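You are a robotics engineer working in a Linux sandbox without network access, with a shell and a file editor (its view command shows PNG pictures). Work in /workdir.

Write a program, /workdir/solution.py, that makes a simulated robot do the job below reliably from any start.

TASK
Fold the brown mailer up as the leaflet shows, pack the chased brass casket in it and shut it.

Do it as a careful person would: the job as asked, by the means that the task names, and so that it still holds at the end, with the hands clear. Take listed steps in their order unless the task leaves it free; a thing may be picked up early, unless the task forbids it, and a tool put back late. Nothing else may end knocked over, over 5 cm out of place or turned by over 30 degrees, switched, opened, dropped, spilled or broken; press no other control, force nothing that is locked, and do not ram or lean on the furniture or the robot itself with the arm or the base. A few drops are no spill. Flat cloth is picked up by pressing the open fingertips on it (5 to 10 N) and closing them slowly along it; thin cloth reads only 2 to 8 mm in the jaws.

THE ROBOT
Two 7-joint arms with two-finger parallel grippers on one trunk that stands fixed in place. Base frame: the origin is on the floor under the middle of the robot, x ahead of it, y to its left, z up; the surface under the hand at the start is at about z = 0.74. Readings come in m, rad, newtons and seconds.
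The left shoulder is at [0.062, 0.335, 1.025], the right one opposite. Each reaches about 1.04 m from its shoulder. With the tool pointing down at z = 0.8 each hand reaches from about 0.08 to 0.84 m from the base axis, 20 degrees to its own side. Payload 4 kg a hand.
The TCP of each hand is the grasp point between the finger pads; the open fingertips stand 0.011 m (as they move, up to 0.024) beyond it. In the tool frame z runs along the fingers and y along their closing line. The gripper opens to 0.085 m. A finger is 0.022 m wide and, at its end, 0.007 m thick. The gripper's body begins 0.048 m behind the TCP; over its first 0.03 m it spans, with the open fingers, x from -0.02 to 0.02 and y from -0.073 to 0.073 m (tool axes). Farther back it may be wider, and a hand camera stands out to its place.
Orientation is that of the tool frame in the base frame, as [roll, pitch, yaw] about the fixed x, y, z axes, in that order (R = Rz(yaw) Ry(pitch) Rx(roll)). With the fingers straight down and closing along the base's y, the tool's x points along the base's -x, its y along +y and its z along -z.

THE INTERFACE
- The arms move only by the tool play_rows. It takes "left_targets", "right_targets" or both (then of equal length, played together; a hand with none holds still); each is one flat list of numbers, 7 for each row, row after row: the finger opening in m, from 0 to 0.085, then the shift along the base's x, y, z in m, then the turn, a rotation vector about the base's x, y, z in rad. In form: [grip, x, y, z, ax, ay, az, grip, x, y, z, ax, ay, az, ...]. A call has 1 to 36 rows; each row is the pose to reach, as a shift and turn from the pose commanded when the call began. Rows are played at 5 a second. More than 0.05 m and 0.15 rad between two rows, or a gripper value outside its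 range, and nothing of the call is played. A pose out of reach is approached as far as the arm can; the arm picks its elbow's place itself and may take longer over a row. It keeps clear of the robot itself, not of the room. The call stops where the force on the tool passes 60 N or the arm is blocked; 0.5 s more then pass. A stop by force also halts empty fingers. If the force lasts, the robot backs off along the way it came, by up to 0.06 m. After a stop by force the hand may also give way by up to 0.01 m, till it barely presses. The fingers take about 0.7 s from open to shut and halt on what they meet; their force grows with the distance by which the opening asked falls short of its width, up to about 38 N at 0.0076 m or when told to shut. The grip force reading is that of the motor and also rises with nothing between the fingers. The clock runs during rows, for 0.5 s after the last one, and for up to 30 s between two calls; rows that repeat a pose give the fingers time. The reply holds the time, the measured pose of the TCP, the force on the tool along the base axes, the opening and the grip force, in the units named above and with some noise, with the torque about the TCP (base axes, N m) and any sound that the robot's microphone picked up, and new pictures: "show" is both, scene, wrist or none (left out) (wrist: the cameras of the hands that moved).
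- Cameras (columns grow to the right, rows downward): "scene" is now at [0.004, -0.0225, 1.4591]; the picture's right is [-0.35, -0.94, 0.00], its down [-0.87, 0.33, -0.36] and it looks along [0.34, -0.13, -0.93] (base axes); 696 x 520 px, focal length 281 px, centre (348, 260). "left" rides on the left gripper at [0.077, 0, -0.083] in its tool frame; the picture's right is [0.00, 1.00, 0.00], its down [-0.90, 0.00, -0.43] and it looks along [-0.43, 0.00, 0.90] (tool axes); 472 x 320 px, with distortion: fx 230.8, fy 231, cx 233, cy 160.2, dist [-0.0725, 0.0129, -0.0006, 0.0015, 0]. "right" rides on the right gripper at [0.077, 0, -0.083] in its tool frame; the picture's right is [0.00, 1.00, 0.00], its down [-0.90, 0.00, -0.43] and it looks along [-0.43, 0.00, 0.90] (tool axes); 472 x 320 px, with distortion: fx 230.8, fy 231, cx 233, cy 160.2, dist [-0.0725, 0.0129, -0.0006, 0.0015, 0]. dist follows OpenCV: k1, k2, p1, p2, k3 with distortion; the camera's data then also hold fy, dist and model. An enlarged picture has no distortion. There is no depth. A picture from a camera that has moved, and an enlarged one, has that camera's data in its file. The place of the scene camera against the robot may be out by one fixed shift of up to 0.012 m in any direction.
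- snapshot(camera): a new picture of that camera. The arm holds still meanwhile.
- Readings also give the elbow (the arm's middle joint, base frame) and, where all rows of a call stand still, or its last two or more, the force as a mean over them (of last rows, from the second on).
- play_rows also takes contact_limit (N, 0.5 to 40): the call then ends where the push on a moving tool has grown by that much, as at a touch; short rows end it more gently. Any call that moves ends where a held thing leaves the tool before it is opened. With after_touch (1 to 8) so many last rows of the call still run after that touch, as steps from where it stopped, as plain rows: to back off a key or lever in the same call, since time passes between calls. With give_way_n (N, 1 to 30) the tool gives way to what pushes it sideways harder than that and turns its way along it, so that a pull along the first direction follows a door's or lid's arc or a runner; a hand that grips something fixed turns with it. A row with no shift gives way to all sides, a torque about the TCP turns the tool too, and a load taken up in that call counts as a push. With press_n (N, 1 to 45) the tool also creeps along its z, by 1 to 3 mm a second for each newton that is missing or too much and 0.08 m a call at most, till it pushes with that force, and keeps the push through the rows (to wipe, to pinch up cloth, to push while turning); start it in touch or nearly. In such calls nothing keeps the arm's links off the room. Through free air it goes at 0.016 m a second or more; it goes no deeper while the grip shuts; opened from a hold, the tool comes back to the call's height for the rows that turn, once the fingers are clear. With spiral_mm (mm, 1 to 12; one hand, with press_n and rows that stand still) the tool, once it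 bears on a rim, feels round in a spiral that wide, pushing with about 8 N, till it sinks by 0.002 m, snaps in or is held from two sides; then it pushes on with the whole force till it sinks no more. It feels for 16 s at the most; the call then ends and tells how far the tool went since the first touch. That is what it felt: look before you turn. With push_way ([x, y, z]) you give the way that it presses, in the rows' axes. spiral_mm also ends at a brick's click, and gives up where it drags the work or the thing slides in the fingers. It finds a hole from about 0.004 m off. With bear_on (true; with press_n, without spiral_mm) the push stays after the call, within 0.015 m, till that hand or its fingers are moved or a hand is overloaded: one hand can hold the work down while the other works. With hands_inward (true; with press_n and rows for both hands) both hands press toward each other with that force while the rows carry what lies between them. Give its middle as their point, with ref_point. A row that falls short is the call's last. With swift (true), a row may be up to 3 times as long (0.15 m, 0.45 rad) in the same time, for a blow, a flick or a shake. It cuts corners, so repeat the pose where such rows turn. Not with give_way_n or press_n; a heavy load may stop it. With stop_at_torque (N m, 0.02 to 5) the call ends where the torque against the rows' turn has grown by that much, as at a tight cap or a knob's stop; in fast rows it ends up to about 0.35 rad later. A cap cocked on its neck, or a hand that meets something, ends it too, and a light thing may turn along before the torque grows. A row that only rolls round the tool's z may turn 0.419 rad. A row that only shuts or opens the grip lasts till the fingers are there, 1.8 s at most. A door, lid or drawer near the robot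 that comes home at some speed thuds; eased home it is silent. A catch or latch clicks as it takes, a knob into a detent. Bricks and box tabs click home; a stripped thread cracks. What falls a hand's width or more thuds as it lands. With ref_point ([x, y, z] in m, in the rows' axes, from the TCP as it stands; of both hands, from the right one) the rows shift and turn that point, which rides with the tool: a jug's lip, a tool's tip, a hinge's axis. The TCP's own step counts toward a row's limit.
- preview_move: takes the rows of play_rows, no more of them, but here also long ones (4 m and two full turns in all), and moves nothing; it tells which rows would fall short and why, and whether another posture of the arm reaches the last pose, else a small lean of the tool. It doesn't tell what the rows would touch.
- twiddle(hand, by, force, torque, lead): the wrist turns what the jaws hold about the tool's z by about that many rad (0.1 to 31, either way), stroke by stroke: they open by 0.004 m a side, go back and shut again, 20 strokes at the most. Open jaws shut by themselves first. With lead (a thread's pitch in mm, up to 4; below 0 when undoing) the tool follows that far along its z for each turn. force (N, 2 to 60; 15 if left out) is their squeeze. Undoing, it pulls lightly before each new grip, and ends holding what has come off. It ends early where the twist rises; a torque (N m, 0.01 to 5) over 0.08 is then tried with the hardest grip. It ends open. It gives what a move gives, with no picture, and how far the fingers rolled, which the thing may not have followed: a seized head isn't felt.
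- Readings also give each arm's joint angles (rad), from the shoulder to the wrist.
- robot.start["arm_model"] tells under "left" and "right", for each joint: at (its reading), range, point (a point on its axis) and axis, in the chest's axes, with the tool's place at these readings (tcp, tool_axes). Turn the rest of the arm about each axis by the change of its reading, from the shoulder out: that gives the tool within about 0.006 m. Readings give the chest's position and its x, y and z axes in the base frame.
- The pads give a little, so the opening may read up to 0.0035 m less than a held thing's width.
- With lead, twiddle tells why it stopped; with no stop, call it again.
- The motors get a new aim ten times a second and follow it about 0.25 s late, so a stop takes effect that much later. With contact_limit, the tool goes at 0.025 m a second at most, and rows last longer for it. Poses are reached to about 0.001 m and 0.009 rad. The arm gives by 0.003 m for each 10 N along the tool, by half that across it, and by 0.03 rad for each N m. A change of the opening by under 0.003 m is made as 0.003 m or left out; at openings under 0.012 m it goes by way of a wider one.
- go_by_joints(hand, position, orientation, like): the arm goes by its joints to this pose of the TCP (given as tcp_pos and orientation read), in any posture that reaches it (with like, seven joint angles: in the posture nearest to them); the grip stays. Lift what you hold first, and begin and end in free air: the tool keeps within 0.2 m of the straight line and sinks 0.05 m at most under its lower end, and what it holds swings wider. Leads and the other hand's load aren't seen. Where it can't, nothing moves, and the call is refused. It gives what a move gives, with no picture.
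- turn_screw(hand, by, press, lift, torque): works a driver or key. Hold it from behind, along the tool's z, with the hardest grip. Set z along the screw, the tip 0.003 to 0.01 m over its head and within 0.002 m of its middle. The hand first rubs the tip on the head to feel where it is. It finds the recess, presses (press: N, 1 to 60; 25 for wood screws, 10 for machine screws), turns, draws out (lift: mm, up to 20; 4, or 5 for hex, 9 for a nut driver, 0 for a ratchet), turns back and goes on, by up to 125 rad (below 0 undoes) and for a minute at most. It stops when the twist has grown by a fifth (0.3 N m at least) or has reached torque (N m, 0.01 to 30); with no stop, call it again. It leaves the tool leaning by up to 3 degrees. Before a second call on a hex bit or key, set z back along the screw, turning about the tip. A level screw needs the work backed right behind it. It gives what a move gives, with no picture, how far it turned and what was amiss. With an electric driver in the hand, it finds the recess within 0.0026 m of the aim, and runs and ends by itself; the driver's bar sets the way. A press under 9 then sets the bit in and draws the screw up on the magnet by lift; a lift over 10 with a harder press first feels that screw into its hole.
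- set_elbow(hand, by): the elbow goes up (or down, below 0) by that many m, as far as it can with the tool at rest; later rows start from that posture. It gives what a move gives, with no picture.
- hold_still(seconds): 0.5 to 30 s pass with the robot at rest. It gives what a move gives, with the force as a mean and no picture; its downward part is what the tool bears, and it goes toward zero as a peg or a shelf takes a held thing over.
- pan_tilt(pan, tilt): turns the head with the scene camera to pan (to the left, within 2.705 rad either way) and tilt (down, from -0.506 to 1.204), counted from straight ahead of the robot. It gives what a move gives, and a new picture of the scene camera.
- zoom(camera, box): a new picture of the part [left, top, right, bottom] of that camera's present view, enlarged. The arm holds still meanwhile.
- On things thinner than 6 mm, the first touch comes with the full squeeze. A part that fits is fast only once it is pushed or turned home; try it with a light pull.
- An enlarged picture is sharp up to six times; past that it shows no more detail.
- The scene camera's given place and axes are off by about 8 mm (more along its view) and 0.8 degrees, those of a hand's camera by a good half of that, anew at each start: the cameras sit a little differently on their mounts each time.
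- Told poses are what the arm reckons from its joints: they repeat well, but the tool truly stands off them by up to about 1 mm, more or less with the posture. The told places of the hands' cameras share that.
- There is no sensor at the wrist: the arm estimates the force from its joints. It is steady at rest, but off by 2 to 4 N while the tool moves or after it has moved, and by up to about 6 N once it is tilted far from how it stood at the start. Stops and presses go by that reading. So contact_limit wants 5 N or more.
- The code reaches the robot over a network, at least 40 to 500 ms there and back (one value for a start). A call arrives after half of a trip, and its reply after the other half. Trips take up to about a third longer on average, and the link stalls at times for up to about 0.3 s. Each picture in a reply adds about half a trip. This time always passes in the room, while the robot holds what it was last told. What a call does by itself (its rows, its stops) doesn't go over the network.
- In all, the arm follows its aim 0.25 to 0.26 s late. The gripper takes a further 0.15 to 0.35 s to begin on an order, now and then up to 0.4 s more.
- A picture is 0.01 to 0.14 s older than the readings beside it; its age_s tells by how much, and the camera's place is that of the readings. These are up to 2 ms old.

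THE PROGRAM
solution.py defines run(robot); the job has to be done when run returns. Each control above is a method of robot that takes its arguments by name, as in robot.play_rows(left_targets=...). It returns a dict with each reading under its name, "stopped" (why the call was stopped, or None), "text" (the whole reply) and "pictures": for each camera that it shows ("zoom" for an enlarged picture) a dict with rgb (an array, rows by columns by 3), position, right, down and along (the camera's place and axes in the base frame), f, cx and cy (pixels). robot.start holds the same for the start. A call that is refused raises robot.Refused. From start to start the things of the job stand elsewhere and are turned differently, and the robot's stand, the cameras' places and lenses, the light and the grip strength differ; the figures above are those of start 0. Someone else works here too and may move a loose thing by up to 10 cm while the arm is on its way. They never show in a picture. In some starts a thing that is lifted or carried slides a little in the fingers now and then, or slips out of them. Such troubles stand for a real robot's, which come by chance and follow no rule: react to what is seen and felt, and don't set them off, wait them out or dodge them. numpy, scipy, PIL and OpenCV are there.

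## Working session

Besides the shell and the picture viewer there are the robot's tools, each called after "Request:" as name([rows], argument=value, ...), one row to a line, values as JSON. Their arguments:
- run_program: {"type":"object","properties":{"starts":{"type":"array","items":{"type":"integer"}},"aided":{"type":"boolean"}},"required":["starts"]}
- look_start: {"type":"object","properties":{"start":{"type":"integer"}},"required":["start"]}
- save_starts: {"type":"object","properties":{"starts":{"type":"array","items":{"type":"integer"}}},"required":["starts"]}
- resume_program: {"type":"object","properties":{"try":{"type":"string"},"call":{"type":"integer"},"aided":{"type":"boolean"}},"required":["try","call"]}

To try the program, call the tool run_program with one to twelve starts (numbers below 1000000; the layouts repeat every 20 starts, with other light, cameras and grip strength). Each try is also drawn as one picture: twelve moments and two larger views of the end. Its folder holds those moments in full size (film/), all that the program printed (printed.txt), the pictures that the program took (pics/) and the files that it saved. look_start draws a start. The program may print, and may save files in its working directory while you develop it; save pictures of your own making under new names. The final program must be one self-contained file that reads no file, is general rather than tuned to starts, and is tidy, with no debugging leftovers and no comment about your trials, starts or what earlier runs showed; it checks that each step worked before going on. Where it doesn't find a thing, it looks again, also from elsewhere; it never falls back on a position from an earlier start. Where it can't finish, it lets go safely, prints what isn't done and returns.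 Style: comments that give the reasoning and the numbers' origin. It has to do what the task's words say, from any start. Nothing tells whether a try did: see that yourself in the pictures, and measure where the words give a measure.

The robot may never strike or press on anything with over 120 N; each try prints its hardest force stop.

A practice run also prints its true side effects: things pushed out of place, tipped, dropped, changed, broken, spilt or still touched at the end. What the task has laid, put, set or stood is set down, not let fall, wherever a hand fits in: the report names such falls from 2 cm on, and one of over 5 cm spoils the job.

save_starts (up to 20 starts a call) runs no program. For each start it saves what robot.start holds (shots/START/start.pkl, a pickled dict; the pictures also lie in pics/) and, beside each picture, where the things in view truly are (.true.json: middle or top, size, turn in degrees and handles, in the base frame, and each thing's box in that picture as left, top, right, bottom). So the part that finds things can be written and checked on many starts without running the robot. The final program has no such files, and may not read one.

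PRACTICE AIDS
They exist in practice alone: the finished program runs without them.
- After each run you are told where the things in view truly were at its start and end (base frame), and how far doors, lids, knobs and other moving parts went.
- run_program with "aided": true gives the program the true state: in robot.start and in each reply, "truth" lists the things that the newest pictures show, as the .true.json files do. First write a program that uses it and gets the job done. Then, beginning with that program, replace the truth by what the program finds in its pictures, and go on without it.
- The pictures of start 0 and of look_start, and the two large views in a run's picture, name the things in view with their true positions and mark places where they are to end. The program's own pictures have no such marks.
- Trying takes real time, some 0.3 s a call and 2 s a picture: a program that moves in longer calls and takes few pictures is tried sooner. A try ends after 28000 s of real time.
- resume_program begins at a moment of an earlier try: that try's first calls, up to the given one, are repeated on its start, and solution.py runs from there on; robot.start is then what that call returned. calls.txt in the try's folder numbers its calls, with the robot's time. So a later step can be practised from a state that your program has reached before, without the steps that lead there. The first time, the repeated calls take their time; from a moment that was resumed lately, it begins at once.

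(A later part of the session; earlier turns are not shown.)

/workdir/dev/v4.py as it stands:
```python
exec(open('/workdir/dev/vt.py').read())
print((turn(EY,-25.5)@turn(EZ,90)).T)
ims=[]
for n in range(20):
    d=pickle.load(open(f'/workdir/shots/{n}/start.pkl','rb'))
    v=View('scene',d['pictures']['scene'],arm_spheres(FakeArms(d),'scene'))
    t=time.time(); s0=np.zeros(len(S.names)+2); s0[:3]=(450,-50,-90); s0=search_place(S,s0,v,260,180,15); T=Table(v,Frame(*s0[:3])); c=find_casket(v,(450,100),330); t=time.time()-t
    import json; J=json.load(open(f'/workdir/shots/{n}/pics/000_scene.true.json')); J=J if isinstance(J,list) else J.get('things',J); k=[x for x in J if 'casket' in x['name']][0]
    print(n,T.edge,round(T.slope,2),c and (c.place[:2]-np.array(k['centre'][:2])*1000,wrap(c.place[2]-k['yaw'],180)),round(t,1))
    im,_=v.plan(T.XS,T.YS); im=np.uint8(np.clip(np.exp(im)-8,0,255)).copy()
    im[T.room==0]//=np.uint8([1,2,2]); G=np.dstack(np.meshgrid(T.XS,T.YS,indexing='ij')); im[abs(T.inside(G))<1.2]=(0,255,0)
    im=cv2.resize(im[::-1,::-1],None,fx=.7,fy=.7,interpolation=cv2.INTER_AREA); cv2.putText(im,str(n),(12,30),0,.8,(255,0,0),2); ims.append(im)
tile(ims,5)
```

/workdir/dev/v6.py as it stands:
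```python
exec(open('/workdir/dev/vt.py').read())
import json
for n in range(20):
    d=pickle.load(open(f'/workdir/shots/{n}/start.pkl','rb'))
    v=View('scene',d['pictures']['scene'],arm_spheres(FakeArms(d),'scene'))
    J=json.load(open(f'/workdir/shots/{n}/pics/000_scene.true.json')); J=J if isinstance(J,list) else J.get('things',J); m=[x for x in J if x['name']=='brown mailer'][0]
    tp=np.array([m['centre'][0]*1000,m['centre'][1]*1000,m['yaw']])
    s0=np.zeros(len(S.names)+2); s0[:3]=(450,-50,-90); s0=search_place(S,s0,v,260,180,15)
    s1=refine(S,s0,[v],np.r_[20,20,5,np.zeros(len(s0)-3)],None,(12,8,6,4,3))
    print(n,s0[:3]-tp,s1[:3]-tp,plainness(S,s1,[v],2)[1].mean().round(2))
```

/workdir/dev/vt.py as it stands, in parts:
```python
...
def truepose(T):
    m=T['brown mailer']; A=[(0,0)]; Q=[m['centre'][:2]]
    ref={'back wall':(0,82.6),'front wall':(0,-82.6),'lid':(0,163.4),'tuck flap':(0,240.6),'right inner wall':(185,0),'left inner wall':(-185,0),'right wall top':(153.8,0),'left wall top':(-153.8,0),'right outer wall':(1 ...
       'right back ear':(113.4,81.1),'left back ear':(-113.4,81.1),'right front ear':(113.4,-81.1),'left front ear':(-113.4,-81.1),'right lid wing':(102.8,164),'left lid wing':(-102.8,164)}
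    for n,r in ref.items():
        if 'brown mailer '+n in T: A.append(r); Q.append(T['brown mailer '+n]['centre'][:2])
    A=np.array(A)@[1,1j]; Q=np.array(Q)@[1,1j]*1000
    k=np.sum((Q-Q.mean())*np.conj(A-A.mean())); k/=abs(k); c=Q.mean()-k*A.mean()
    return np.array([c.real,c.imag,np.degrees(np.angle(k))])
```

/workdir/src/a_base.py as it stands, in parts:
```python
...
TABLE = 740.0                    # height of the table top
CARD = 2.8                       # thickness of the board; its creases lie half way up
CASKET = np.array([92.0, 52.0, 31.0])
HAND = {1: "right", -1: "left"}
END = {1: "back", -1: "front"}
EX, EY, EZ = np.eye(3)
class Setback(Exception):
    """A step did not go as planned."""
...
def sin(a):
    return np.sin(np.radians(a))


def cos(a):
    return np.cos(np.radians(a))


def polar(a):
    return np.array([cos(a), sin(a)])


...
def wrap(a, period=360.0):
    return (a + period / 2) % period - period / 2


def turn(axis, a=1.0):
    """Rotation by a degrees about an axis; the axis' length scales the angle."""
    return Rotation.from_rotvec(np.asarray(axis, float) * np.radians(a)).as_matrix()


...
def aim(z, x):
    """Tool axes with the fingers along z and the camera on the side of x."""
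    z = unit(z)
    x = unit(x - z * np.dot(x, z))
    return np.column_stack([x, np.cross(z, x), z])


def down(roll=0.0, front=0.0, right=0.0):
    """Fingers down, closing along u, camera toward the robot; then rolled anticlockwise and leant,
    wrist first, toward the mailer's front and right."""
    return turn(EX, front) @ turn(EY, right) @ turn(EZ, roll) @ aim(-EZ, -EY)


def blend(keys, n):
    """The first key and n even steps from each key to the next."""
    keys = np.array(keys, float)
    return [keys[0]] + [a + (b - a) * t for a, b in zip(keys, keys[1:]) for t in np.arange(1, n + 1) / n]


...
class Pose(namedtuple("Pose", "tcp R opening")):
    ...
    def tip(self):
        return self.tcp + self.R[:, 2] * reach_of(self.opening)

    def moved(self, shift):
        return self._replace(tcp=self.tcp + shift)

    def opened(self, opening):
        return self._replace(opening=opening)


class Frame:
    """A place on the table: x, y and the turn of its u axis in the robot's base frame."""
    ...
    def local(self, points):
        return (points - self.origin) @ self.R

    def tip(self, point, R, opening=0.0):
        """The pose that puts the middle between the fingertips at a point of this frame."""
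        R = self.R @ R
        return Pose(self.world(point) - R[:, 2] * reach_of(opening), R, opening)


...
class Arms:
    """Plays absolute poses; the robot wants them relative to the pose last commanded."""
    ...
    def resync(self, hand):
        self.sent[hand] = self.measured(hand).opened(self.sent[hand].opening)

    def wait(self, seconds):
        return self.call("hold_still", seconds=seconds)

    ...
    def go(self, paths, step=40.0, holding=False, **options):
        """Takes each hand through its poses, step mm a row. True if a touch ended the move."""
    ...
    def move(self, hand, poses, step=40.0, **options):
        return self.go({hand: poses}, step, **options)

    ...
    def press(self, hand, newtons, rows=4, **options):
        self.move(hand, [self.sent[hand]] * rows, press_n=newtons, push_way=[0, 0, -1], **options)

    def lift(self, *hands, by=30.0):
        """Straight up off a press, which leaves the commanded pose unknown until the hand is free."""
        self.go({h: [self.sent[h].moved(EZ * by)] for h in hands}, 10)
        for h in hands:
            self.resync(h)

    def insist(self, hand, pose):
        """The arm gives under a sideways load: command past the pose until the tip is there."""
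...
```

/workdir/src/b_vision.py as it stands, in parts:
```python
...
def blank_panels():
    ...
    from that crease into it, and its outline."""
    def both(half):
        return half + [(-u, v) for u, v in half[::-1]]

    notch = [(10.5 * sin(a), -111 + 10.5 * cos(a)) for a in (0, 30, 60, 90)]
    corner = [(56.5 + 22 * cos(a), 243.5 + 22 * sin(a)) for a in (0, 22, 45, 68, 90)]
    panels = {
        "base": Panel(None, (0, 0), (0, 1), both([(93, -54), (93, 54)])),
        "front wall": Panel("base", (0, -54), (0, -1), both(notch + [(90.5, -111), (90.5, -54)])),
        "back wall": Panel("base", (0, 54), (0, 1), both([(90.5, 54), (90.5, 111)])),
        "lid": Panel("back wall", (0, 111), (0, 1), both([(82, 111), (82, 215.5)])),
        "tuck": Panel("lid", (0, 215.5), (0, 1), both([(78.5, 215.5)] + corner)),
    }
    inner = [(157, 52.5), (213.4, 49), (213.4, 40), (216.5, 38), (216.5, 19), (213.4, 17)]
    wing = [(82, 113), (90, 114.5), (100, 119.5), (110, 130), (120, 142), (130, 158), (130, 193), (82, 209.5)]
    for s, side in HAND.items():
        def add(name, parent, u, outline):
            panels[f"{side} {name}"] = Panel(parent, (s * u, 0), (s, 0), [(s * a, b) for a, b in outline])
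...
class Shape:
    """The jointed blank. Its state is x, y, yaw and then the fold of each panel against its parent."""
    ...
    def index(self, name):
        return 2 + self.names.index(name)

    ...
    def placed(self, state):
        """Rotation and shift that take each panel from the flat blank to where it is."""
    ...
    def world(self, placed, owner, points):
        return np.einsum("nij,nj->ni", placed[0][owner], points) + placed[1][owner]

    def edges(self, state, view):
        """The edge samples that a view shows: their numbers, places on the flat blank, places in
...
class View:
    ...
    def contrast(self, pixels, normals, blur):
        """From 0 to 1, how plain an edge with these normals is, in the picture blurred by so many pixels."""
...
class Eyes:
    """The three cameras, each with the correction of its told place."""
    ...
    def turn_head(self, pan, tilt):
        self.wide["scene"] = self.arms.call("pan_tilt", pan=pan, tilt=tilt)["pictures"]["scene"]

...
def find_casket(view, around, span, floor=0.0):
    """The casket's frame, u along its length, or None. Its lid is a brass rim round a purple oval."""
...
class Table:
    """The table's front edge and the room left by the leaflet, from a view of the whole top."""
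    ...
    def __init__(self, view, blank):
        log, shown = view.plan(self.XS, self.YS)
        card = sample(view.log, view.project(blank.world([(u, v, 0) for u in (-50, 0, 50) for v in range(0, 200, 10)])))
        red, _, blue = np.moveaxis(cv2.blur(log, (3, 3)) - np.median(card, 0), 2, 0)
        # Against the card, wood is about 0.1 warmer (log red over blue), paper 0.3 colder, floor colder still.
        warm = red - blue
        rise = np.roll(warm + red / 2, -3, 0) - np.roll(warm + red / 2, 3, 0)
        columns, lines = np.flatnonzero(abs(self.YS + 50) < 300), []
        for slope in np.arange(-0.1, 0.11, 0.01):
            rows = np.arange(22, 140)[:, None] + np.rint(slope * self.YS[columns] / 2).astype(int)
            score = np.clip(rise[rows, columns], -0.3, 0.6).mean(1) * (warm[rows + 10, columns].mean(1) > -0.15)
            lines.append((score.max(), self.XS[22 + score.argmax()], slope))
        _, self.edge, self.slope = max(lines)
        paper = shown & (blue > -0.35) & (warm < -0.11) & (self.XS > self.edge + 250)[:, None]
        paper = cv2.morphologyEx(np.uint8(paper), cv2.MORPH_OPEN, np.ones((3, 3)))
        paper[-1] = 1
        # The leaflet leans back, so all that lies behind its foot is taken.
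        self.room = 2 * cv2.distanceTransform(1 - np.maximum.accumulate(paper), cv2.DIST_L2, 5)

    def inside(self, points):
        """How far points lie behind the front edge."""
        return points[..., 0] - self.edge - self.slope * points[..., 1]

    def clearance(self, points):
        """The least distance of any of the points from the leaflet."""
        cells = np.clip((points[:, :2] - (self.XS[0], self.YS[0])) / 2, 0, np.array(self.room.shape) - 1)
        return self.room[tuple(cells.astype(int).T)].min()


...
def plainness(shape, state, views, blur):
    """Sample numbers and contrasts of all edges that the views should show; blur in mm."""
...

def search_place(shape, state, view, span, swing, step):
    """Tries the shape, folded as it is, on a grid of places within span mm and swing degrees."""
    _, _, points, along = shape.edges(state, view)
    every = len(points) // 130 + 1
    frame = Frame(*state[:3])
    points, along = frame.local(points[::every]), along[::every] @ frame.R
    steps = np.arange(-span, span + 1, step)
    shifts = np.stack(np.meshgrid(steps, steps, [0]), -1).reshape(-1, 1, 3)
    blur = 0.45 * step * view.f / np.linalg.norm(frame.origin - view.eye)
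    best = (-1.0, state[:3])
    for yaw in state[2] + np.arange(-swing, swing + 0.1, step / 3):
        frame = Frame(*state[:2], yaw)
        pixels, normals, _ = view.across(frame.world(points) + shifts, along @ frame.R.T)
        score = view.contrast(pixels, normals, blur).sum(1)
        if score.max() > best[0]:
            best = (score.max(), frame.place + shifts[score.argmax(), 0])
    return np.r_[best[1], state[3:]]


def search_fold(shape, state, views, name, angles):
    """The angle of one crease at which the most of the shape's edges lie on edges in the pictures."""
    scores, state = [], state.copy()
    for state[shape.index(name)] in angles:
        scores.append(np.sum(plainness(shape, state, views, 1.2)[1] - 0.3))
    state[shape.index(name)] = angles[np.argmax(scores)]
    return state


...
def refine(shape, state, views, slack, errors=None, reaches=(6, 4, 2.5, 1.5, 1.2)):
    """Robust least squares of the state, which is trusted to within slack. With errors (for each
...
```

```bash
cd /workdir && python3 - <<'E'
p='src/b_vision.py'; s=open(p).read()
a=s.index('def search_place'); b=s.index('def search_fold')
s=s[:a]+'''def search_place(shape, state, view, span, swing, step=15):
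    """Tries the shape, folded as it is, at places within span mm and swing degrees; the best fit."""
    _, _, points, along = shape.edges(state, view)
    every = len(points) // 130 + 1
    frame = Frame(*state[:3])
    points, along = frame.local(points[::every]), along[::every] @ frame.R
    steps = np.arange(-span, span + 1, step)
    shifts = np.stack(np.meshgrid(steps, steps, [0]), -1).reshape(-1, 1, 3)
    blur = 0.45 * step * view.f / np.linalg.norm(frame.origin - view.eye)
    found = []
    for yaw in state[2] + np.arange(-swing, swing + 0.1, step / 3):
        frame = Frame(*state[:2], yaw)
        pixels, normals, _ = view.across(frame.world(points) + shifts, along @ frame.R.T)
        score = view.contrast(pixels, normals, blur).sum(1)
        found += [(score[k], *(frame.place + shifts[k, 0])) for k in np.argsort(-score)[:6]]
    # On so coarse a grid the leaflet's ruling can score as well: refine several and then compare.
    places = []
    for _, *place in sorted(found, reverse=True):
        if len(places) < 6 and all(max(abs(np.subtract(place, p)) / (step, step, step / 3)) > 2.5 for p in places):
            places.append(place)
    slack = np.r_[20, 20, 5, np.zeros(len(state) - 3)]
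    fits = [refine(shape, np.r_[place, state[3:]], [view], slack, reaches=(step, 8, 5, 3, 2)) for place in places]
    return max(fits, key=lambda fit: np.sum(plainness(shape, fit, [view], 1.5)[1] - 0.3))


'''+s[b:]
s=s.replace('''        paper = cv2.morphologyEx(np.uint8(paper), cv2.MORPH_OPEN, np.ones((3, 3)))
        paper[-1] = 1
''','''        _, blobs, sizes, _ = cv2.connectedComponentsWithStats(np.uint8(paper))
        paper = np.uint8(paper & (sizes[blobs, cv2.CC_STAT_AREA] > 800))      # not the casket's inlay
        paper[-1] = 1
''')
open(p,'w').write(s)
E
sed -i 's/search_place(S,s0,v,260,180,15)/search_place(S,s0,v,260,180)/' dev/v6.py dev/v4.py; time python3 dev/v6.py | awk '{printf "%s; ", $0}' | cut -c1-2500
cat > src/c_job.py <<'E'


# ---------------------------------------------------------------- how fingers meet card

LID_ROW = (57, 104.5, 50)        # back wall, lid and tuck flap, from crease to crease
SIDE_ROW = (57, 7, 56.4)         # outer wall, wall top and inner wall
LID_HINGE = np.array([0, 54.7, 58.4])    # once the walls stand


def chain(lengths, folds, short=0.0):
    """Where a row of hinged panels ends (r, w), less short mm, and the slope of its last panel."""
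    slopes = np.cumsum(folds)
    return (0, CARD / 2) + polar(slopes) @ lengths - short * polar(slopes[-1]), slopes[-1]


def touching(point, normal, R, depth=18):
    """Where the shut fingertips are when their last depth mm lie on a panel through this point."""
    corners = np.array([(x, y * (7 + z / 5), -z) for x in (-11, 11) for y in (-1, 1) for z in (0, depth)])
    return point + normal * (CARD / 2 - min(corners @ R.T @ normal))


def lid_axes(rise):
    """The way along a lid that has risen so far from shut, and the normal of its inner face."""
    return np.array([0, -cos(rise), sin(rise)]), np.array([0, -sin(rise), -cos(rise)])


class Section:
    """The upright plane across a crease of the base: r runs outward from it and w up.
    The fingers close along r, and a positive lean takes the wrist outward."""

    def __init__(self, box, crease, out, roll):
        self.box, self.crease, self.out, self.roll = box, np.r_[crease, 0], np.r_[out, 0], roll

    def tips(self, q, lean, opening=0.0):
        R = turn(np.cross(EZ, self.out), lean) @ down(self.roll)
        return self.box.tip(self.crease + q[0] * self.out + q[1] * EZ, R, opening)

    def pad(self, q, lean):
        """The outer finger of the half open hand, with the end of its pad at q."""
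        return self.tips(q - 25 * polar(-lean), lean, 50)

    def under(self, edge, slope, lean, depth):
        """That pad bears the edge of a panel with this slope, depth mm up from the fingertip."""
        return self.pad(edge - depth * polar(max(slope, 90 - lean)) + CARD / 2 * polar(slope - 90), lean)


# ---------------------------------------------------------------- the job

class Job:
    """Creased card keeps about 0.62 of the angle at which it is held for some seconds, less 4 degrees.
    So each flap is folded well past where it has to stay, while the other hand pins the card."""

    def __init__(self, robot):
        self.arms = Arms(robot)
        self.eyes = Eyes(self.arms)
        self.shape = Shape()
        self.state = np.zeros(len(self.shape.names) + 2)
        self.table = self.casket = None
        self.pins = {}

    @property
    def box(self):
        return Frame(*self.state[:3])

    def fold(self, name):
        return self.state[self.shape.index(name)]

    def rise(self):
        return 180 - self.fold("back wall") - self.fold("lid")

    # ------------------------------------------------------------ looking

    def corners(self, state, margin):
        """Points round the mailer that a picture of it should cover."""
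        points = self.shape.world(self.shape.placed(state), self.shape.owner, self.shape.points)
        return (points[::4, None] + margin * np.array([EX, -EX, EY, -EY])).reshape(-1, 3)

    def overview(self):
        return self.eyes.view("scene", np.array([(x, y, TABLE) for x in (130, 870) for y in (-520, 420)]))

    def survey(self):
        """Finds the blank, sets the cameras right on it, and notes what lies round it."""
        front = Frame(430, -110, -90)
        self.arms.go({HAND[s]: [front.tip((s * 300, 0, 235), down(-s * 30), 85)] for s in HAND})
        self.eyes.turn_head(-0.2, 1.1)
        self.state[:3] = front.place
        self.state = search_place(self.shape, self.state, self.overview(), 260, 180)
        # Seen from two rolls of a wrist the blank must lie in one place; that fixes both it and the cameras.
        views = [self.eyes.view("scene", self.corners(self.state, 40))]
        for s, hand in HAND.items():
            for roll, place in ((0, (0, -30, 230)), (90, (s * 50, 20, 230))):
                self.arms.move(hand, [front.tip(place, down(-s * roll), 85)])
                views.append(self.eyes.view(hand, self.corners(self.state, 40)))
            self.arms.move(hand, [front.tip((s * 300, 0, 235), down(-s * 30), 85)])
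        slack = np.r_[30, 30, 5, np.zeros(len(self.state) - 3)]
        self.state = refine(self.shape, self.state, views, slack, self.eyes.errors, (16, 12, 8, 6, 4, 2.5, 1.5, 1.2, 1.2))
        view = self.overview()
        self.table = Table(view, self.box)
        self.casket = find_casket(view, (450, 50), 380)

    def look(self, expected=None, slack=3):
        """Fits the mailer to what the three cameras show, starting from the folds expected."""
        self.park(*(s for s in HAND if s not in self.pins))
        state, slacks = self.state.copy(), np.r_[slack, slack, slack, np.where(abs(self.state[3:]) > 3, 5, 0.5)]
        for name, angle in (expected or {}).items():
            state[self.shape.index(name)], slacks[self.shape.index(name)] = angle, 10
        views = [self.eyes.view(camera, self.corners(state, 25 + slack)) for camera in self.eyes.errors]
        self.state = self.fit(state, [view for view in views if view], slacks)

    def fit(self, state, views, slacks):
        if slacks[0] > 10:
            state = search_place(self.shape, state, views[0], 60, 20)
        return refine(self.shape, state, views, slacks)

    # ------------------------------------------------------------ hands that wait or hold

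    def park(self, *sides):
        """Straight up and out to the side, where the hand's camera has the mailer before it."""
        paths = {}
        for s in sides:
            hand, level = HAND[s], Frame(*self.state[:2], -90)
            if self.pins.pop(s, None):
                self.arms.lift(hand)
            here, rest = self.arms.sent[hand], level.tip((s * 210, -20, 150), down(right=s * 10))
            if np.linalg.norm(rest.tip - here.tip) > 15:
                paths[hand] = [here.moved(EZ * max(0, TABLE + 110 - here.tip[2])), rest]
        if paths:
            self.arms.go(paths)

    def pin(self, s, u, v, R):
        """Shut fingers bear on the card and stay; it slides under about 0.45 of their force."""
        if self.pins.get(s) == (u, v):
            return
        if s in self.pins:
            self.park(s)
        hand, box = HAND[s], self.box
        self.arms.move(hand, [box.tip((u, v, w), R) for w in (110, 12)])
        self.pins[s] = (u, v)
        self.arms.move(hand, [box.tip((u, v, -3), R)], 3, contact_limit=6)
        self.arms.press(hand, 37, bear_on=True)

    def pin_base(self, s):
        self.pin(s, s * 25, -5, down(right=s * 11))

    # ------------------------------------------------------------ making room

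    def casket_gap(self, points):
        if self.casket is None:
            return np.inf
        outside = np.maximum(abs(self.casket.local(points)[:, :2]) - CASKET[:2] / 2, 0)
        return np.linalg.norm(outside, axis=1).min()

    def first_place(self):
        """Square to the robot: front wall on the table, room for a hand behind the tuck flap and,
        also once it is pushed back, beside the left wall."""
        def cost(place):
            box = Frame(*place)
            behind = self.table.clearance(box.world([(u, 266, 0) for u in range(-70, 51, 10)]))
            beside = self.casket_gap(box.world([(-217, v, 0) for v in range(-60, 180, 10)]))
            lacks = 85 - self.table.inside(box.origin), 58 - behind, 50 - beside
            return 10 * np.maximum(lacks, 0).sum() + abs(place[0] - 360) + abs(place[1] + 130)

        return np.array(min(((x, y, -90.0) for x in range(315, 440, 5) for y in range(-220, -70, 5)), key=cost))

    def next_place(self, goal):
        """One stroke toward the goal that takes the blank no nearer to the leaflet or the casket."""
        here = self.state[:3]

        def gap(place):
            outline = Frame(*place).world(self.shape.points)
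            return min(self.table.clearance(outline), self.casket_gap(outline), 20)

        def cost(stroke):
            lost = gap(here) - min(gap(here + t * stroke) for t in (0.25, 0.5, 0.75, 1))
            return np.linalg.norm((goal - here - stroke) * (1, 1, 2)) + 20 * max(lost - 1, 0)

        whole = np.clip(goal - here, (-60, -60, -22), (60, 60, 22))
        parts = np.stack(np.meshgrid(*[(1, 0.5, 0)] * 3), -1).reshape(-1, 3)[:-1]
        return here + min(whole * parts, key=cost)

    def slide(self):
        """Two fingertips on the outer walls draw the flat blank to its first place."""
        arms, gain = self.arms, 1.3         # they slip on it, so they go further than it has to
        for _ in range(10):
            here, goal = self.state[:3].copy(), self.first_place()
            if max(abs(goal - here) / (7, 12, 2.5)) < 1:
                return
            stroke = gain * (self.next_place(goal) - here)

            def fingers(part, w):
                box = Frame(*(here + part * stroke))
                return {s: Frame(*box.world((s * 122, 0, 0))[:2], -90).tip((0, 0, w), down()) for s in HAND}

            n = int(max(np.linalg.norm(stroke[:2]) / 8, abs(stroke[2]) / 3)) + 1
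            arms.go({HAND[s]: [fingers(0, w)[s] for w in (80, 10)] for s in HAND})
            arms.go({HAND[s]: [fingers(0, 2.5)[s]] for s in HAND}, 4)
            parts = np.r_[0, 0, 0, np.linspace(0, 1, n + 1), 1]
            arms.go({HAND[s]: [fingers(t, 2.5)[s] for t in parts] for s in HAND}, press_n=7, push_way=[0, 0, -1])
            arms.lift(*HAND.values())
            self.state[:3] = here + stroke / gain
            self.look(slack=30)
        raise Setback("the blank does not slide to where there is room")

    # ------------------------------------------------------------ front and back wall

    def raise_edge(self, hand, cut, lengths, folds):
        """No finger gets under flat card, but a pad pressed against its edge takes it up by friction,
        and it then stays a little raised. Ends on the table outside it; gives the table's height."""
        arms, edge = self.arms, sum(lengths)
        arms.move(hand, [cut.pad((edge + 7, w), 7) for w in (100, 6)])
        arms.move(hand, [cut.pad((edge + 7, -4), 7)], 2, contact_limit=5)
        floor = arms.sent[hand].tip[2] - cut.pad((0, 0), 7).tip[2]
        arms.move(hand, [cut.pad((edge - 4, floor), 7)], 2, press_n=4, push_way=[0, 0, -1])
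        arc = [chain(lengths, t * np.array(folds))[0] + (-4, floor - CARD / 2) for t in np.linspace(0, 1, 19)[1:] ** 1.3]
        arms.move(hand, [cut.pad(q, 7) for q in arc + arc[-1:] * 5])
        arms.move(hand, [cut.pad((edge + 7, w), 12) for w in (arc[-1][1] - 5, 10, floor + 1.7)], 12)
        return floor

    def break_front(self):
        """The front wall is too short to be raised by friction. So it is held flat and the rest of the
        blank is tipped up by the lid's long lever, which leaves that wall standing 16 degrees off the table."""
        arms, cut = self.arms, Section(self.box, (0, 54), (0, 1), -90)

        def bearing(base, wall, lid, tuck, lean, depth, inward):
            edge, slope = chain((108, *LID_ROW), (base, wall, lid, tuck))
            return cut.under(edge - (108 + inward, 0), slope, lean, depth)

        self.pin(-1, 0, -62, down(front=25))
        floor = self.raise_edge("right", cut, LID_ROW, (11, 20, 8))
        arms.move("right", [cut.pad((sum(LID_ROW) - 7, floor + 1.5), 12)], 3)
        keys = [(0, 0, 5, 0, 12, 14, 4), (0, 12, 20, 9, 25, 14, 3), (10, 12, 20, 5, 25, 22, 0),
                (25, 12, 20, 3, 22, 27, 0), (44, 12, 20, 3, 15, 27, 0)]
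        arms.move("right", [bearing(*k) for k in blend(keys, 8)[1:]], 15)
        arms.wait(3)
        keys = [(30, 8, 15, 3, 15, 25, 0), (18, 4, 10, 0, 10, 15, 0), (15, 3, 10, 0, 5, 0, -20)]
        arms.move("right", [bearing(*k) for k in keys], 20)
        arms.move("left", [self.box.tip((0, -62, 25), down(front=25))], 3)
        arms.resync("left")
        del self.pins[-1]
        self.look({"front wall": 16, "lid": 6, "tuck": 1})

    def overfold(self, hand, cut, start, end):
        """Shut fingers push a wall over. Past 150 degrees its ears would meet the side panels and bend back."""
        def behind(a):
            return cut.tips((0, CARD / 2) + 48 * polar(a) + (CARD / 2 + 7 * abs(sin(a + 25))) * polar(a - 90), 25)

        self.arms.move(hand, [behind(a) for a in np.linspace(start, end, 16)], 8)
        self.arms.insist(hand, behind(end))
        self.arms.wait(8)
        self.arms.move(hand, [behind(a) for a in np.linspace(end, 65, 8)[1:]], 12)

    def back_wall(self):
        """A finger goes under the raised tuck flap and brings up the row of panels, then pushes the wall itself.
        The lid meets the pinning hand and so comes to lean back, out of the way."""
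        arms, cut = self.arms, Section(self.box, (0, 54), (0, 1), -90)

        def bearing(lid):
            folds = np.interp(lid, (13, 20, 35, 55), (0, 12, 30, 62)), lid, np.interp(lid, (13, 20, 55), (0, 9, 10))
            edge, slope = chain(LID_ROW, folds)
            return cut.under(edge - (np.interp(lid, (15, 35), (4, 0)), 0), slope, 25, np.interp(lid, (15, 35), (25, 27)))

        self.pin(-1, 0, -20, down(front=25))
        arms.move("right", [cut.pad((220, 110), 7)])
        arms.move("right", [cut.pad((220, 8), 15), cut.pad((216, 3), 25)], 25)
        arms.move("right", [cut.pad((195, 3), 25)], 4, contact_limit=5)
        arms.move("right", [bearing(lid) for lid in [*np.linspace(13, 55, 28)] + [55] * 5], 15)
        arms.move("right", [cut.pad(190 * polar(80), 20), cut.pad(232 * polar(68), 10),
                            cut.tips((191, 190), 5), cut.tips((196, 45), 15)], 25)
        arms.move("right", [cut.tips((126, 35), 25), cut.tips((76, 35), 25)], 15)
        self.overfold("right", cut, 55, 143)
        arms.move("right", [cut.tips((116, 45), 25), cut.tips((146, 150), 10), self.box.tip((230, 150, 200), down(-90))])
        self.park(1)
        self.park(-1)
        self.look({"back wall": 77, "lid": -16, "left back ear": -6, "right back ear": -6})

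    def push_back(self):
        """With the lid up there is room behind: two fingers push the back wall on to where the arms reach well."""
        box, R, far = self.box, down(front=15), SECOND_X - self.state[0]
        self.arms.move("left", [box.tip((0, 0, 110), R), box.tip((0, 0, 40), R),
                                box.tip((0, 10, 30), R, 80), box.tip((0, 30, 8), R, 80)])
        self.arms.move("left", [box.tip((0, 42 + far, 8), R, 80)], 8)
        self.arms.move("left", [box.tip((0, 10 + far, 20), R, 80), box.tip((0, far - 10, 100), down(), 50)])
        self.state[:2] = box.world((0, far, 0))[:2]
        self.look({"back wall": 73}, slack=8)

    def front_wall(self):
        arms, box = self.arms, self.box
        cut = Section(box, (-45, -54), (0, -1), 90)
        arms.move("left", [box.tip((-100, -110, 120), down()), cut.tips((75, 100), 10)])
        self.pin(1, -10, 18, down(right=30))
        arms.move("left", [cut.tips((72, 9), 20)], 20)
        self.overfold("left", cut, 20, 148)
        arms.move("left", [cut.tips((50, 60), 15), cut.tips((50, 120), 10), box.tip((-160, -100, 150), down())])
        self.park(-1, 1)
        self.look({"front wall": 85, "left front ear": -9, "right front ear": -9})

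    # ------------------------------------------------------------ ears

    def ear(self, s, e):
        """Shut fingers swing an ear in to 144 degrees; its wall gives a little on the way."""
        arms, hand, box, name = self.arms, HAND[s], self.box, f"{HAND[s]} {END[e]} ear"
        R, first, wall = down(front=8, right=s * 16), self.fold(name), self.fold(f"{END[e]} wall")

        def behind(a, gap=0):
            slope = np.interp(a, (first, 60, 110, 150), (wall, 0.3 * wall + 57, 76, 70))
            up, inward = np.array([0, e * cos(slope), sin(slope)]), np.array([0, -e * sin(slope), cos(slope)])
            along, normal = s * cos(a) * EX + sin(a) * inward, s * sin(a) * EX - cos(a) * inward
            point = (s * 90, e * 54, CARD / 2) + 28 * up + np.interp(a, (0, 95, 145), (44, 27, 36)) * along
            return touching(point, normal, R) + gap * normal

        self.pin_base(-s)
        way = [(s * 172, e * 40, 80), (s * 165, *behind(first, 6)[1:]), behind(first, 5)]
        arms.move(hand, [box.tip(p, R) for p in way])
        arms.move(hand, [box.tip(behind(a), R) for a in (*np.linspace(first, 90, 14), *np.linspace(90, 144, 8))], 12)
        arms.wait(3.5)
        way = [behind(a) for a in np.linspace(144, 65, 7)[1:]] + [(s * 170, e * 20, 70)]
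        arms.move(hand, [box.tip(p, R) for p in way], 15)
        self.look({name: 81, f"{END[e]} wall": 73})

    def hold_wall(self, s, e, upright):
        """Pinches an ear and by it draws its wall upright; the wall's crease has a band of friction and stays."""
        hand, box = HAND[s], self.box
        wall, ear = self.fold(f"{END[e]} wall"), self.fold(f"{HAND[s]} {END[e]} ear")

        def grip(slope, a, opening, height=36):
            up, inward = np.array([0, e * cos(slope), sin(slope)]), np.array([0, -e * sin(slope), cos(slope)])
            point = (s * (90 + 30 * cos(a)), e * 54, CARD / 2) + height * up + 30 * inward
            return box.tip(point, down(front=e * (slope - 80)), opening)

        self.arms.move(hand, [grip(wall, ear, 25, 100)])
        self.arms.move(hand, [grip(wall, ear, 25)], 20)
        self.pinch(hand)
        self.arms.move(hand, [grip(*k, 0) for k in blend([(wall, ear), (upright, 88)], 7)] + [grip(upright, 88, 0)] * 5)
        self.pins[s] = "ear"

    def pinch(self, hand):
        if not 1.5 < self.arms.grip(hand, 0) < 5.5:
            raise Setback("the fingers did not shut on one layer of card")

    def let_go(self, s):
        here = self.arms.sent[HAND[s]].opened(22)
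        self.arms.move(HAND[s], [here] * 3 + [here.moved(here.R[:, 2] * -45)], 20)
        self.pins.pop(s, None)

    # ------------------------------------------------------------ side walls

    def raise_side(self, s):
        """Scoops up the inner wall, pinches it and pulls the outer wall upright, which breaks that crease."""
        arms, hand, cut = self.arms, HAND[s], Section(self.box, (s * 93, 0), (s, 0), 0)

        def end(root, slope, short=0):
            return chain(SIDE_ROW, (root, (slope - root) / 2, (slope - root) / 2), short)[0]

        def grip(root, opening=0):
            slope = np.interp(root, (10, 93), (75, 108))
            return cut.tips(end(root, slope, 22), 90 - slope, opening)

        self.pin_base(-s)
        self.raise_edge(hand, cut, SIDE_ROW, (8, 24, 24))
        arms.move(hand, [cut.under(end(3, 20), 20, 14, 20)], 4)
        arms.move(hand, [cut.under(end(*k), k[1], 15, 22) for k in blend([(3, 20), (10, 75)], 13)], 10)
        arms.move(hand, [grip(10, 12), grip(10)], 6)
        self.pinch(hand)
        arms.move(hand, [grip(root) for root in np.linspace(10, 93, 20)], 10)
        arms.wait(3)
        arms.move(hand, [grip(root) for root in np.linspace(93, 62, 6)], 10)
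        arms.move(hand, [grip(62, 30)] * 3 + [grip(62, 30).moved(40 * EZ)])
        self.look({f"{hand} outer wall": 49, f"{hand} wall top": 15, f"{hand} inner wall": 12})

    def roll_side(self, s):
        """Rolls the inner wall over the ears and down: first with shut fingers, as an open one would curl,
        then between the fingers, the outer one as a die, which drives the tabs along the base to their slots."""
        arms, hand, box = self.arms, HAND[s], self.box
        cut = Section(box, (s * 93, 0), (s, 0), 0)

        def on_inner_wall(root, slope, r):
            return chain((*SIDE_ROW[:2], r), (root, (slope - root) / 2, (slope - root) / 2))[0]

        def behind(root, slope, r, gap=0):
            (out, w), normal = on_inner_wall(root, slope, r), np.array([s * sin(slope), 0, -cos(slope)])
            R = down(right=s * 15)
            return box.tip(touching(np.array([s * (93 + out), 0, w]), normal, R, 12) + gap * normal, R)

        def die(root, slope, lean, r, gap, slack):
            across, normal, outside = polar(-lean), polar(slope - 90), polar(root - 90)
            inner = on_inner_wall(root, slope, r) + (CARD / 2 + gap + 6 * max(0, normal @ across)) * normal
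            opening = across @ (chain(SIDE_ROW[:1], (root,))[0] - inner) + CARD / 2
            if slope > 165:
                opening = max(opening, (CARD / 2 - outside @ (inner - (0, CARD / 2))) / (outside @ across))
            opening = max(opening + slack, 0)
            return cut.tips(inner + across * opening / 2, lean, opening)

        start = behind(49, 75, 40, 8)
        arms.move(hand, [start.moved(50 * EZ), start])
        keys = [(49, 75, 40), (88, 115, 38), (91, 160, 40), (91, 200, 44), (90, 228, 48)]
        arms.move(hand, [behind(*k) for k in blend(keys, 7)[1:]], 12)
        arms.wait(3.5)
        arms.move(hand, [behind(88, 195, 42), behind(75, 165, 42), behind(60, 135, 42), behind(55, 120, 42, 10)], 12)
        keys = [(50, 128, 25, 46, 10, 15), (65, 165, 28, 48, 0, 5), (80, 185, 28, 48, 0, 0), (88, 200, 25, 48, 0, 0),
                (89, 220, 18, 50, 0, 0), (89, 240, 10, 50, 0, 0), (89, 252, 4, 50, 0, 0)]
        arms.move(hand, [die(*keys[0])])
        arms.move(hand, [die(*k) for k in blend(keys, 5)[1:]], 10)
        for _ in range(3):
            arms.move(hand, [cut.tips((-7, 10), 0)] * 2 + [cut.tips((-4, 10), 0)] * 4)
            thick = arms.opening(hand)
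            if thick < 12:      # outer wall, ear and inner wall read 9 mm together
                break
            arms.move(hand, [cut.tips((1.4 - thick / 2, 3), 0)], 2)
            arms.move(hand, [cut.tips((-2.6 - thick / 2, 10), 0, thick + 8)] * 3)
        arms.move(hand, [cut.tips((-3.5, 12), 0, 30)] * 4 + [cut.tips((-3.5, 100), 0, 30)])
        self.look({f"{hand} outer wall": 90, f"{hand} wall top": 76, f"{hand} inner wall": 103,
                   f"{hand} back ear": 90, f"{hand} front ear": 90})

    def seat_side(self, s, v):
        """A firm push on the wall's top sends its two tabs home; each clicks."""
        hand, box = HAND[s], self.box
        self.arms.move(hand, [box.tip((s * 89.5, v, w), down()) for w in (100, 68)])
        self.arms.move(hand, [box.tip((s * 89.5, v, 54), down())], 2, contact_limit=6)
        self.arms.press(hand, 35, rows=8)
        self.arms.lift(hand)
        self.look({f"{hand} wall top": 92, f"{hand} inner wall": 87, "front wall": 88, "back wall": 89})

    # ------------------------------------------------------------ the lid's flaps

    def wing(self, s):
        """A pinch from above twists the wing in; shut fingers then lay it flat on the lid, which gives way
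        and so comes to lean further back."""
        arms, hand, box, rise = self.arms, HAND[s], self.box, self.rise()
        root, R = LID_HINGE + s * 82 * EX, down(front=8, right=s * 16)

        def grip(a, opening=0, gap=0):
            up, inward = lid_axes(rise)
            along = s * cos(a) * EX + sin(a) * inward
            z = -cos(25) * up - sin(25) * along
            return box.tip(root + 60 * up + 30 * along - gap * z, aim(z, -along), opening)

        def behind(a, give, gap=0):
            up, inward = lid_axes(rise + give)
            along, normal = s * cos(a) * EX + sin(a) * inward, s * sin(a) * EX - cos(a) * inward
            return box.tip(touching(root + 55 * up + 34 * along, normal, R) + gap * normal, R)

        self.pin_base(-s)
        arms.move(hand, [box.tip((s * 160, 60, 190), down(-s * 80)), grip(0, 30, 60), grip(0, 30)])
        self.pinch(hand)
        arms.move(hand, [grip(a) for a in np.linspace(0, 122, 19)[1:]])
        arms.wait(4)
        arms.move(hand, [grip(a) for a in np.linspace(122, 72, 8)[1:]] + [grip(72, 25)] * 3 + [grip(72, 25, 60)])
        clear = box.tip((s * 150, 25, 170), R)
        arms.move(hand, [box.tip((s * 160, 30, 190), down(-s * 80)), clear, behind(70, 0, 25), behind(70, 0, 3)])
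        arms.move(hand, [behind(*k) for k in blend([(70, 0), (100, 2), (125, 13), (150, 27), (172, 38)], 5)[1:]], 12)
        arms.wait(5)
        arms.move(hand, [behind(150, 24), behind(125, 12), behind(100, 5), behind(85, 5, 15), clear], 15)
        self.look({f"{hand} wing": 102, "lid": self.fold("lid") - 8})

    def tuck(self):
        """Twisted to 100 degrees only, the flap springs back to 56: inside it then presses on the front wall,
        which holds the lid shut. The wrist goes the long way round, as its last joint ends short of the other."""
        arms, box, rise = self.arms, self.box, self.rise()

        def grip(rise, a, opening=0, gap=0):
            along = lid_axes(rise - a)[0]
            point = LID_HINGE + 35 * EX + LID_ROW[1] * lid_axes(rise)[0] + (22 + gap) * along
            return box.tip(point, aim(-along, EX), opening)

        way = [box.tip((150 - 38 * k, 20 + 27 * k, 250), down(-90 * k), 50) for k in range(4)]
        self.pin_base(-1)
        arms.move("right", way + [grip(rise, 10, 50, 45), grip(rise, 10, 50)])
        self.pinch("right")
        arms.move("right", [grip(*k) for k in blend([(rise, 10), (125, 50), (135, 100)], 8)[1:]])
        arms.wait(4)
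        arms.move("right", [grip(*k) for k in blend([(135, 100), (120, 58)], 6)[1:]]
                  + [grip(120, 58, 30)] * 3 + [grip(120, 58, 30, 50)])
        arms.move("right", [box.tip((200 - 40 * k, 17 * k, 230 + 10 * k), down(-90 * k)) for k in (3, 2, 1, 0)])
        self.park(1, -1)
        self.look({"tuck": 56})

    # ------------------------------------------------------------ packing and shutting

    def pack(self):
        """The left hand takes the casket by its long sides and brings it in over the front, clear of the wings."""
        arms, box = self.arms, self.box
        self.casket = find_casket(self.overview(), (450, 50), 380)

        def over(frame, place, opening):
            """The fingertips stand so high when they hold the casket."""
            return frame.tip(place, down(90), CASKET[1]).opened(opening)

        def squared(casket):
            return Frame(*casket.place[:2], box.place[2] + wrap(casket.place[2] - box.place[2], 180))

        casket = squared(self.casket)
        arms.move("left", [over(casket, (0, 0, 110), 80)])
        view = self.eyes.view("left", casket.world([(u, v, 30) for u in (-110, 110) for v in (-110, 110)]))
        casket = squared(find_casket(view, casket.place, 30))
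        arms.move("left", [over(casket, (0, 0, 60), 80), over(casket, (0, 0, 14), 80)], 20)
        arms.grip("left", 40, 5)
        arms.move("left", [over(casket, (0, 0, 30), 40), over(box, (-175, -50, 30), 40)], 20, holding=True)
        way = (-170, -50, 88), (-40, -40, 88), (0, -6, 88), (0, -6, 25)
        arms.move("left", [over(box, p, 40) for p in way], 20, holding=True)
        arms.move("left", [over(box, (0, -6, 12), 40)], 3, holding=True, contact_limit=5)
        here = arms.sent["left"].opened(64)
        arms.move("left", [here] * 4 + [here.moved(70 * EZ), over(box, (-40, -45, 100), 64), over(box, (-170, -50, 110), 64)], 20)
        self.look()

    def shut(self):
        """One fingertip on the tuck flap brings the lid down, folds the flap on and steers it in behind the
        front wall, while the other hand stands behind the mailer as a stop."""
        arms, box, rise, tuck = self.arms, self.box, self.rise(), self.fold("tuck")

        def behind(rise, a, r, lean, gap=0):
            along, inward = lid_axes(rise - a)
            point, R = LID_HINGE + LID_ROW[1] * lid_axes(rise)[0] + r * along, down(front=lean)
            return box.tip(touching(point, -inward, R, 8) - gap * inward, R)

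        start = behind(rise, tuck, 42, 0, 12)
        arms.move("right", [box.tip((200, 0, 240), down()), box.tip((60, 110, 240), down()), start.moved(40 * EZ), start])
        keys = [(rise, tuck, 42, 0, 12), (rise - 3, tuck + 3, 42, 0, 0), (108, 68, 42, 0, 0), (95, 76, 40, 0, 0),
                (70, 78, 38, 5, 0), (45, 80, 36, 12, 0)]
        arms.move("right", [behind(*k) for k in blend(keys, 5)[1:]], 15)
        way = [box.tip((-200, 40, 120), down(90))] + [box.tip(p, down(180), 50) for p in ((-170, 110, 110), (-20, 110, 95))]
        arms.move("left", way + [box.tip((0, 85, 26), down(180), 50)])
        arms.move("left", [box.tip((0, 66, 26), down(180), 50)], 4)
        arms.move("right", [behind(*k) for k in blend([(45, 80, 36, 12), (24, 82, 34, 15)], 4)[1:]], 8)
        arms.wait(5)
        keys = [(24, 82, 34), (33, 92, 33), (33, 102, 32), (33, 110, 32), (27, 110, 32), (21, 106, 32)]
        arms.move("right", [behind(*k, 15) for k in blend(keys, 4)[1:]], 8)
        arms.go({"left": [box.tip((0, 90, 30), down(180), 50)] + way[::-1],
                 "right": [box.tip((0, -85, w), down(front=15)) for w in (70, 125)]}, 25)
        self.look({"lid": 70, "tuck": 104})

    def press_lid(self):
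        arms, box = self.arms, self.box
        arms.move("right", [box.tip((0, -30, 135), down())])
        arms.move("right", [box.tip(LID_HINGE + 85 * lid_axes(a)[0] + (0, 5, 2), down()) for a in (26, 20, 14, 8, 4)], 10)
        arms.press("right", 20, rows=25)
        arms.lift("right", by=40)
        self.look({"lid": 91, "tuck": 90})

    def steps(self):
        yield self.survey,
        yield self.slide,
        yield self.break_front,
        yield self.back_wall,
        yield self.push_back,
        yield self.front_wall,
        for s in (-1, 1):
            for e in END:
                yield self.ear, s, e
        yield self.first_side,
        yield self.roll_side, 1
        yield self.let_go, -1
        yield self.look,
        yield self.seat_side, 1, -22
        yield self.raise_side, -1
        yield self.roll_side, -1
        yield self.seat_side, -1, 0
        yield self.wing, -1
        yield self.wing, 1
        yield self.tuck,
        yield self.pack,
        yield self.shut,
        yield self.press_lid,

    def first_side(self):
        self.hold_wall(1, -1, 93)
        self.let_go(1)
        self.look({"front wall": 86})
        self.raise_side(1)
        self.park(-1)
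        self.hold_wall(-1, 1, 91)
        self.look({"back wall": 91, "left back ear": 88})


SECOND_X = 455
E
sed -i 's/        if self.pins.get(s) == (u, v):/        if -s in self.pins:\n            self.park(-s)\n        if self.pins.get(s) == (u, v):/' src/c_job.py; grep -n -A8 "def pin(self" src/c_job.py
```

```text
0 [ 1.01  1.31 -0.89] [ 1.01  1.37 -0.88] 0.74; 1 [-18.75  -5.45  -0.44] [-18.26  -5.5   -0.45] 0.56; 2 [-4.27 -4.06 -0.5 ] [-4.24 -4.06 -0.48] 0.85; 3 [1.74 5.27 0.13] [1.73 5.21 0.13] 0.74; 4 [ 1.55 27.73  0.23] [ 1.43 28.2   0.17] 0.75; 5 [ 2.29 15.53  0.52] [ 2.   15.67  0.43] 0.69; 6 [ -3.57 -10.39   0.7 ] [ -3.71 -10.46   0.76] 0.81; 7 [-5.63  0.42 -0.17] [-5.29  0.36 -0.13] 0.74; 8 [-10.9    1.16  -0.54] [-10.84   1.23  -0.57] 0.72; 9 [  9.29 -15.04  -0.75] [  9.24 -15.47  -0.72] 0.78; 10 [-11.39 -11.47  -0.57] [-11.23 -11.75  -0.49] 0.85; 11 [-3.25  1.84  0.36] [-3.32  1.8   0.39] 0.75; 12 [33.42 15.36  1.1 ] [33.51 15.44  1.08] 0.7; 13 [-18.89  12.07  -0.93] [-20.21  10.83  -0.55] 0.79; 14 [-6.6   8.05  0.71] [-6.72  8.07  0.72] 0.84; 15 [-11.63  -0.68   0.18] [-11.45  -0.56   0.18] 0.78; 16 [-11.28  -0.37  -0.44] [-11.17  -0.3   -0.43] 0.76; 17 [-1.52 -2.04  0.83] [-1.41 -1.89  0.84] 0.77; 18 [20.13 -6.49  0.58] [20.08 -6.56  0.59] 0.76; 19 [ 4.07  1.98 -0.9 ] [ 4.12  1.82 -0.85] 0.73; 
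130:    def pin(self, s, u, v, R):
131-        """Shut fingers bear on the card and stay; it slides under about 0.45 of their force."""
132-        if -s in self.pins:
133-            self.park(-s)
134-        if self.pins.get(s) == (u, v):
135-            return
136-        if s in self.pins:
137-            self.park(s)
138-        hand, box = HAND[s], self.box
real	0m20.957s
user	0m20.581s
sys	0m1.192s
```

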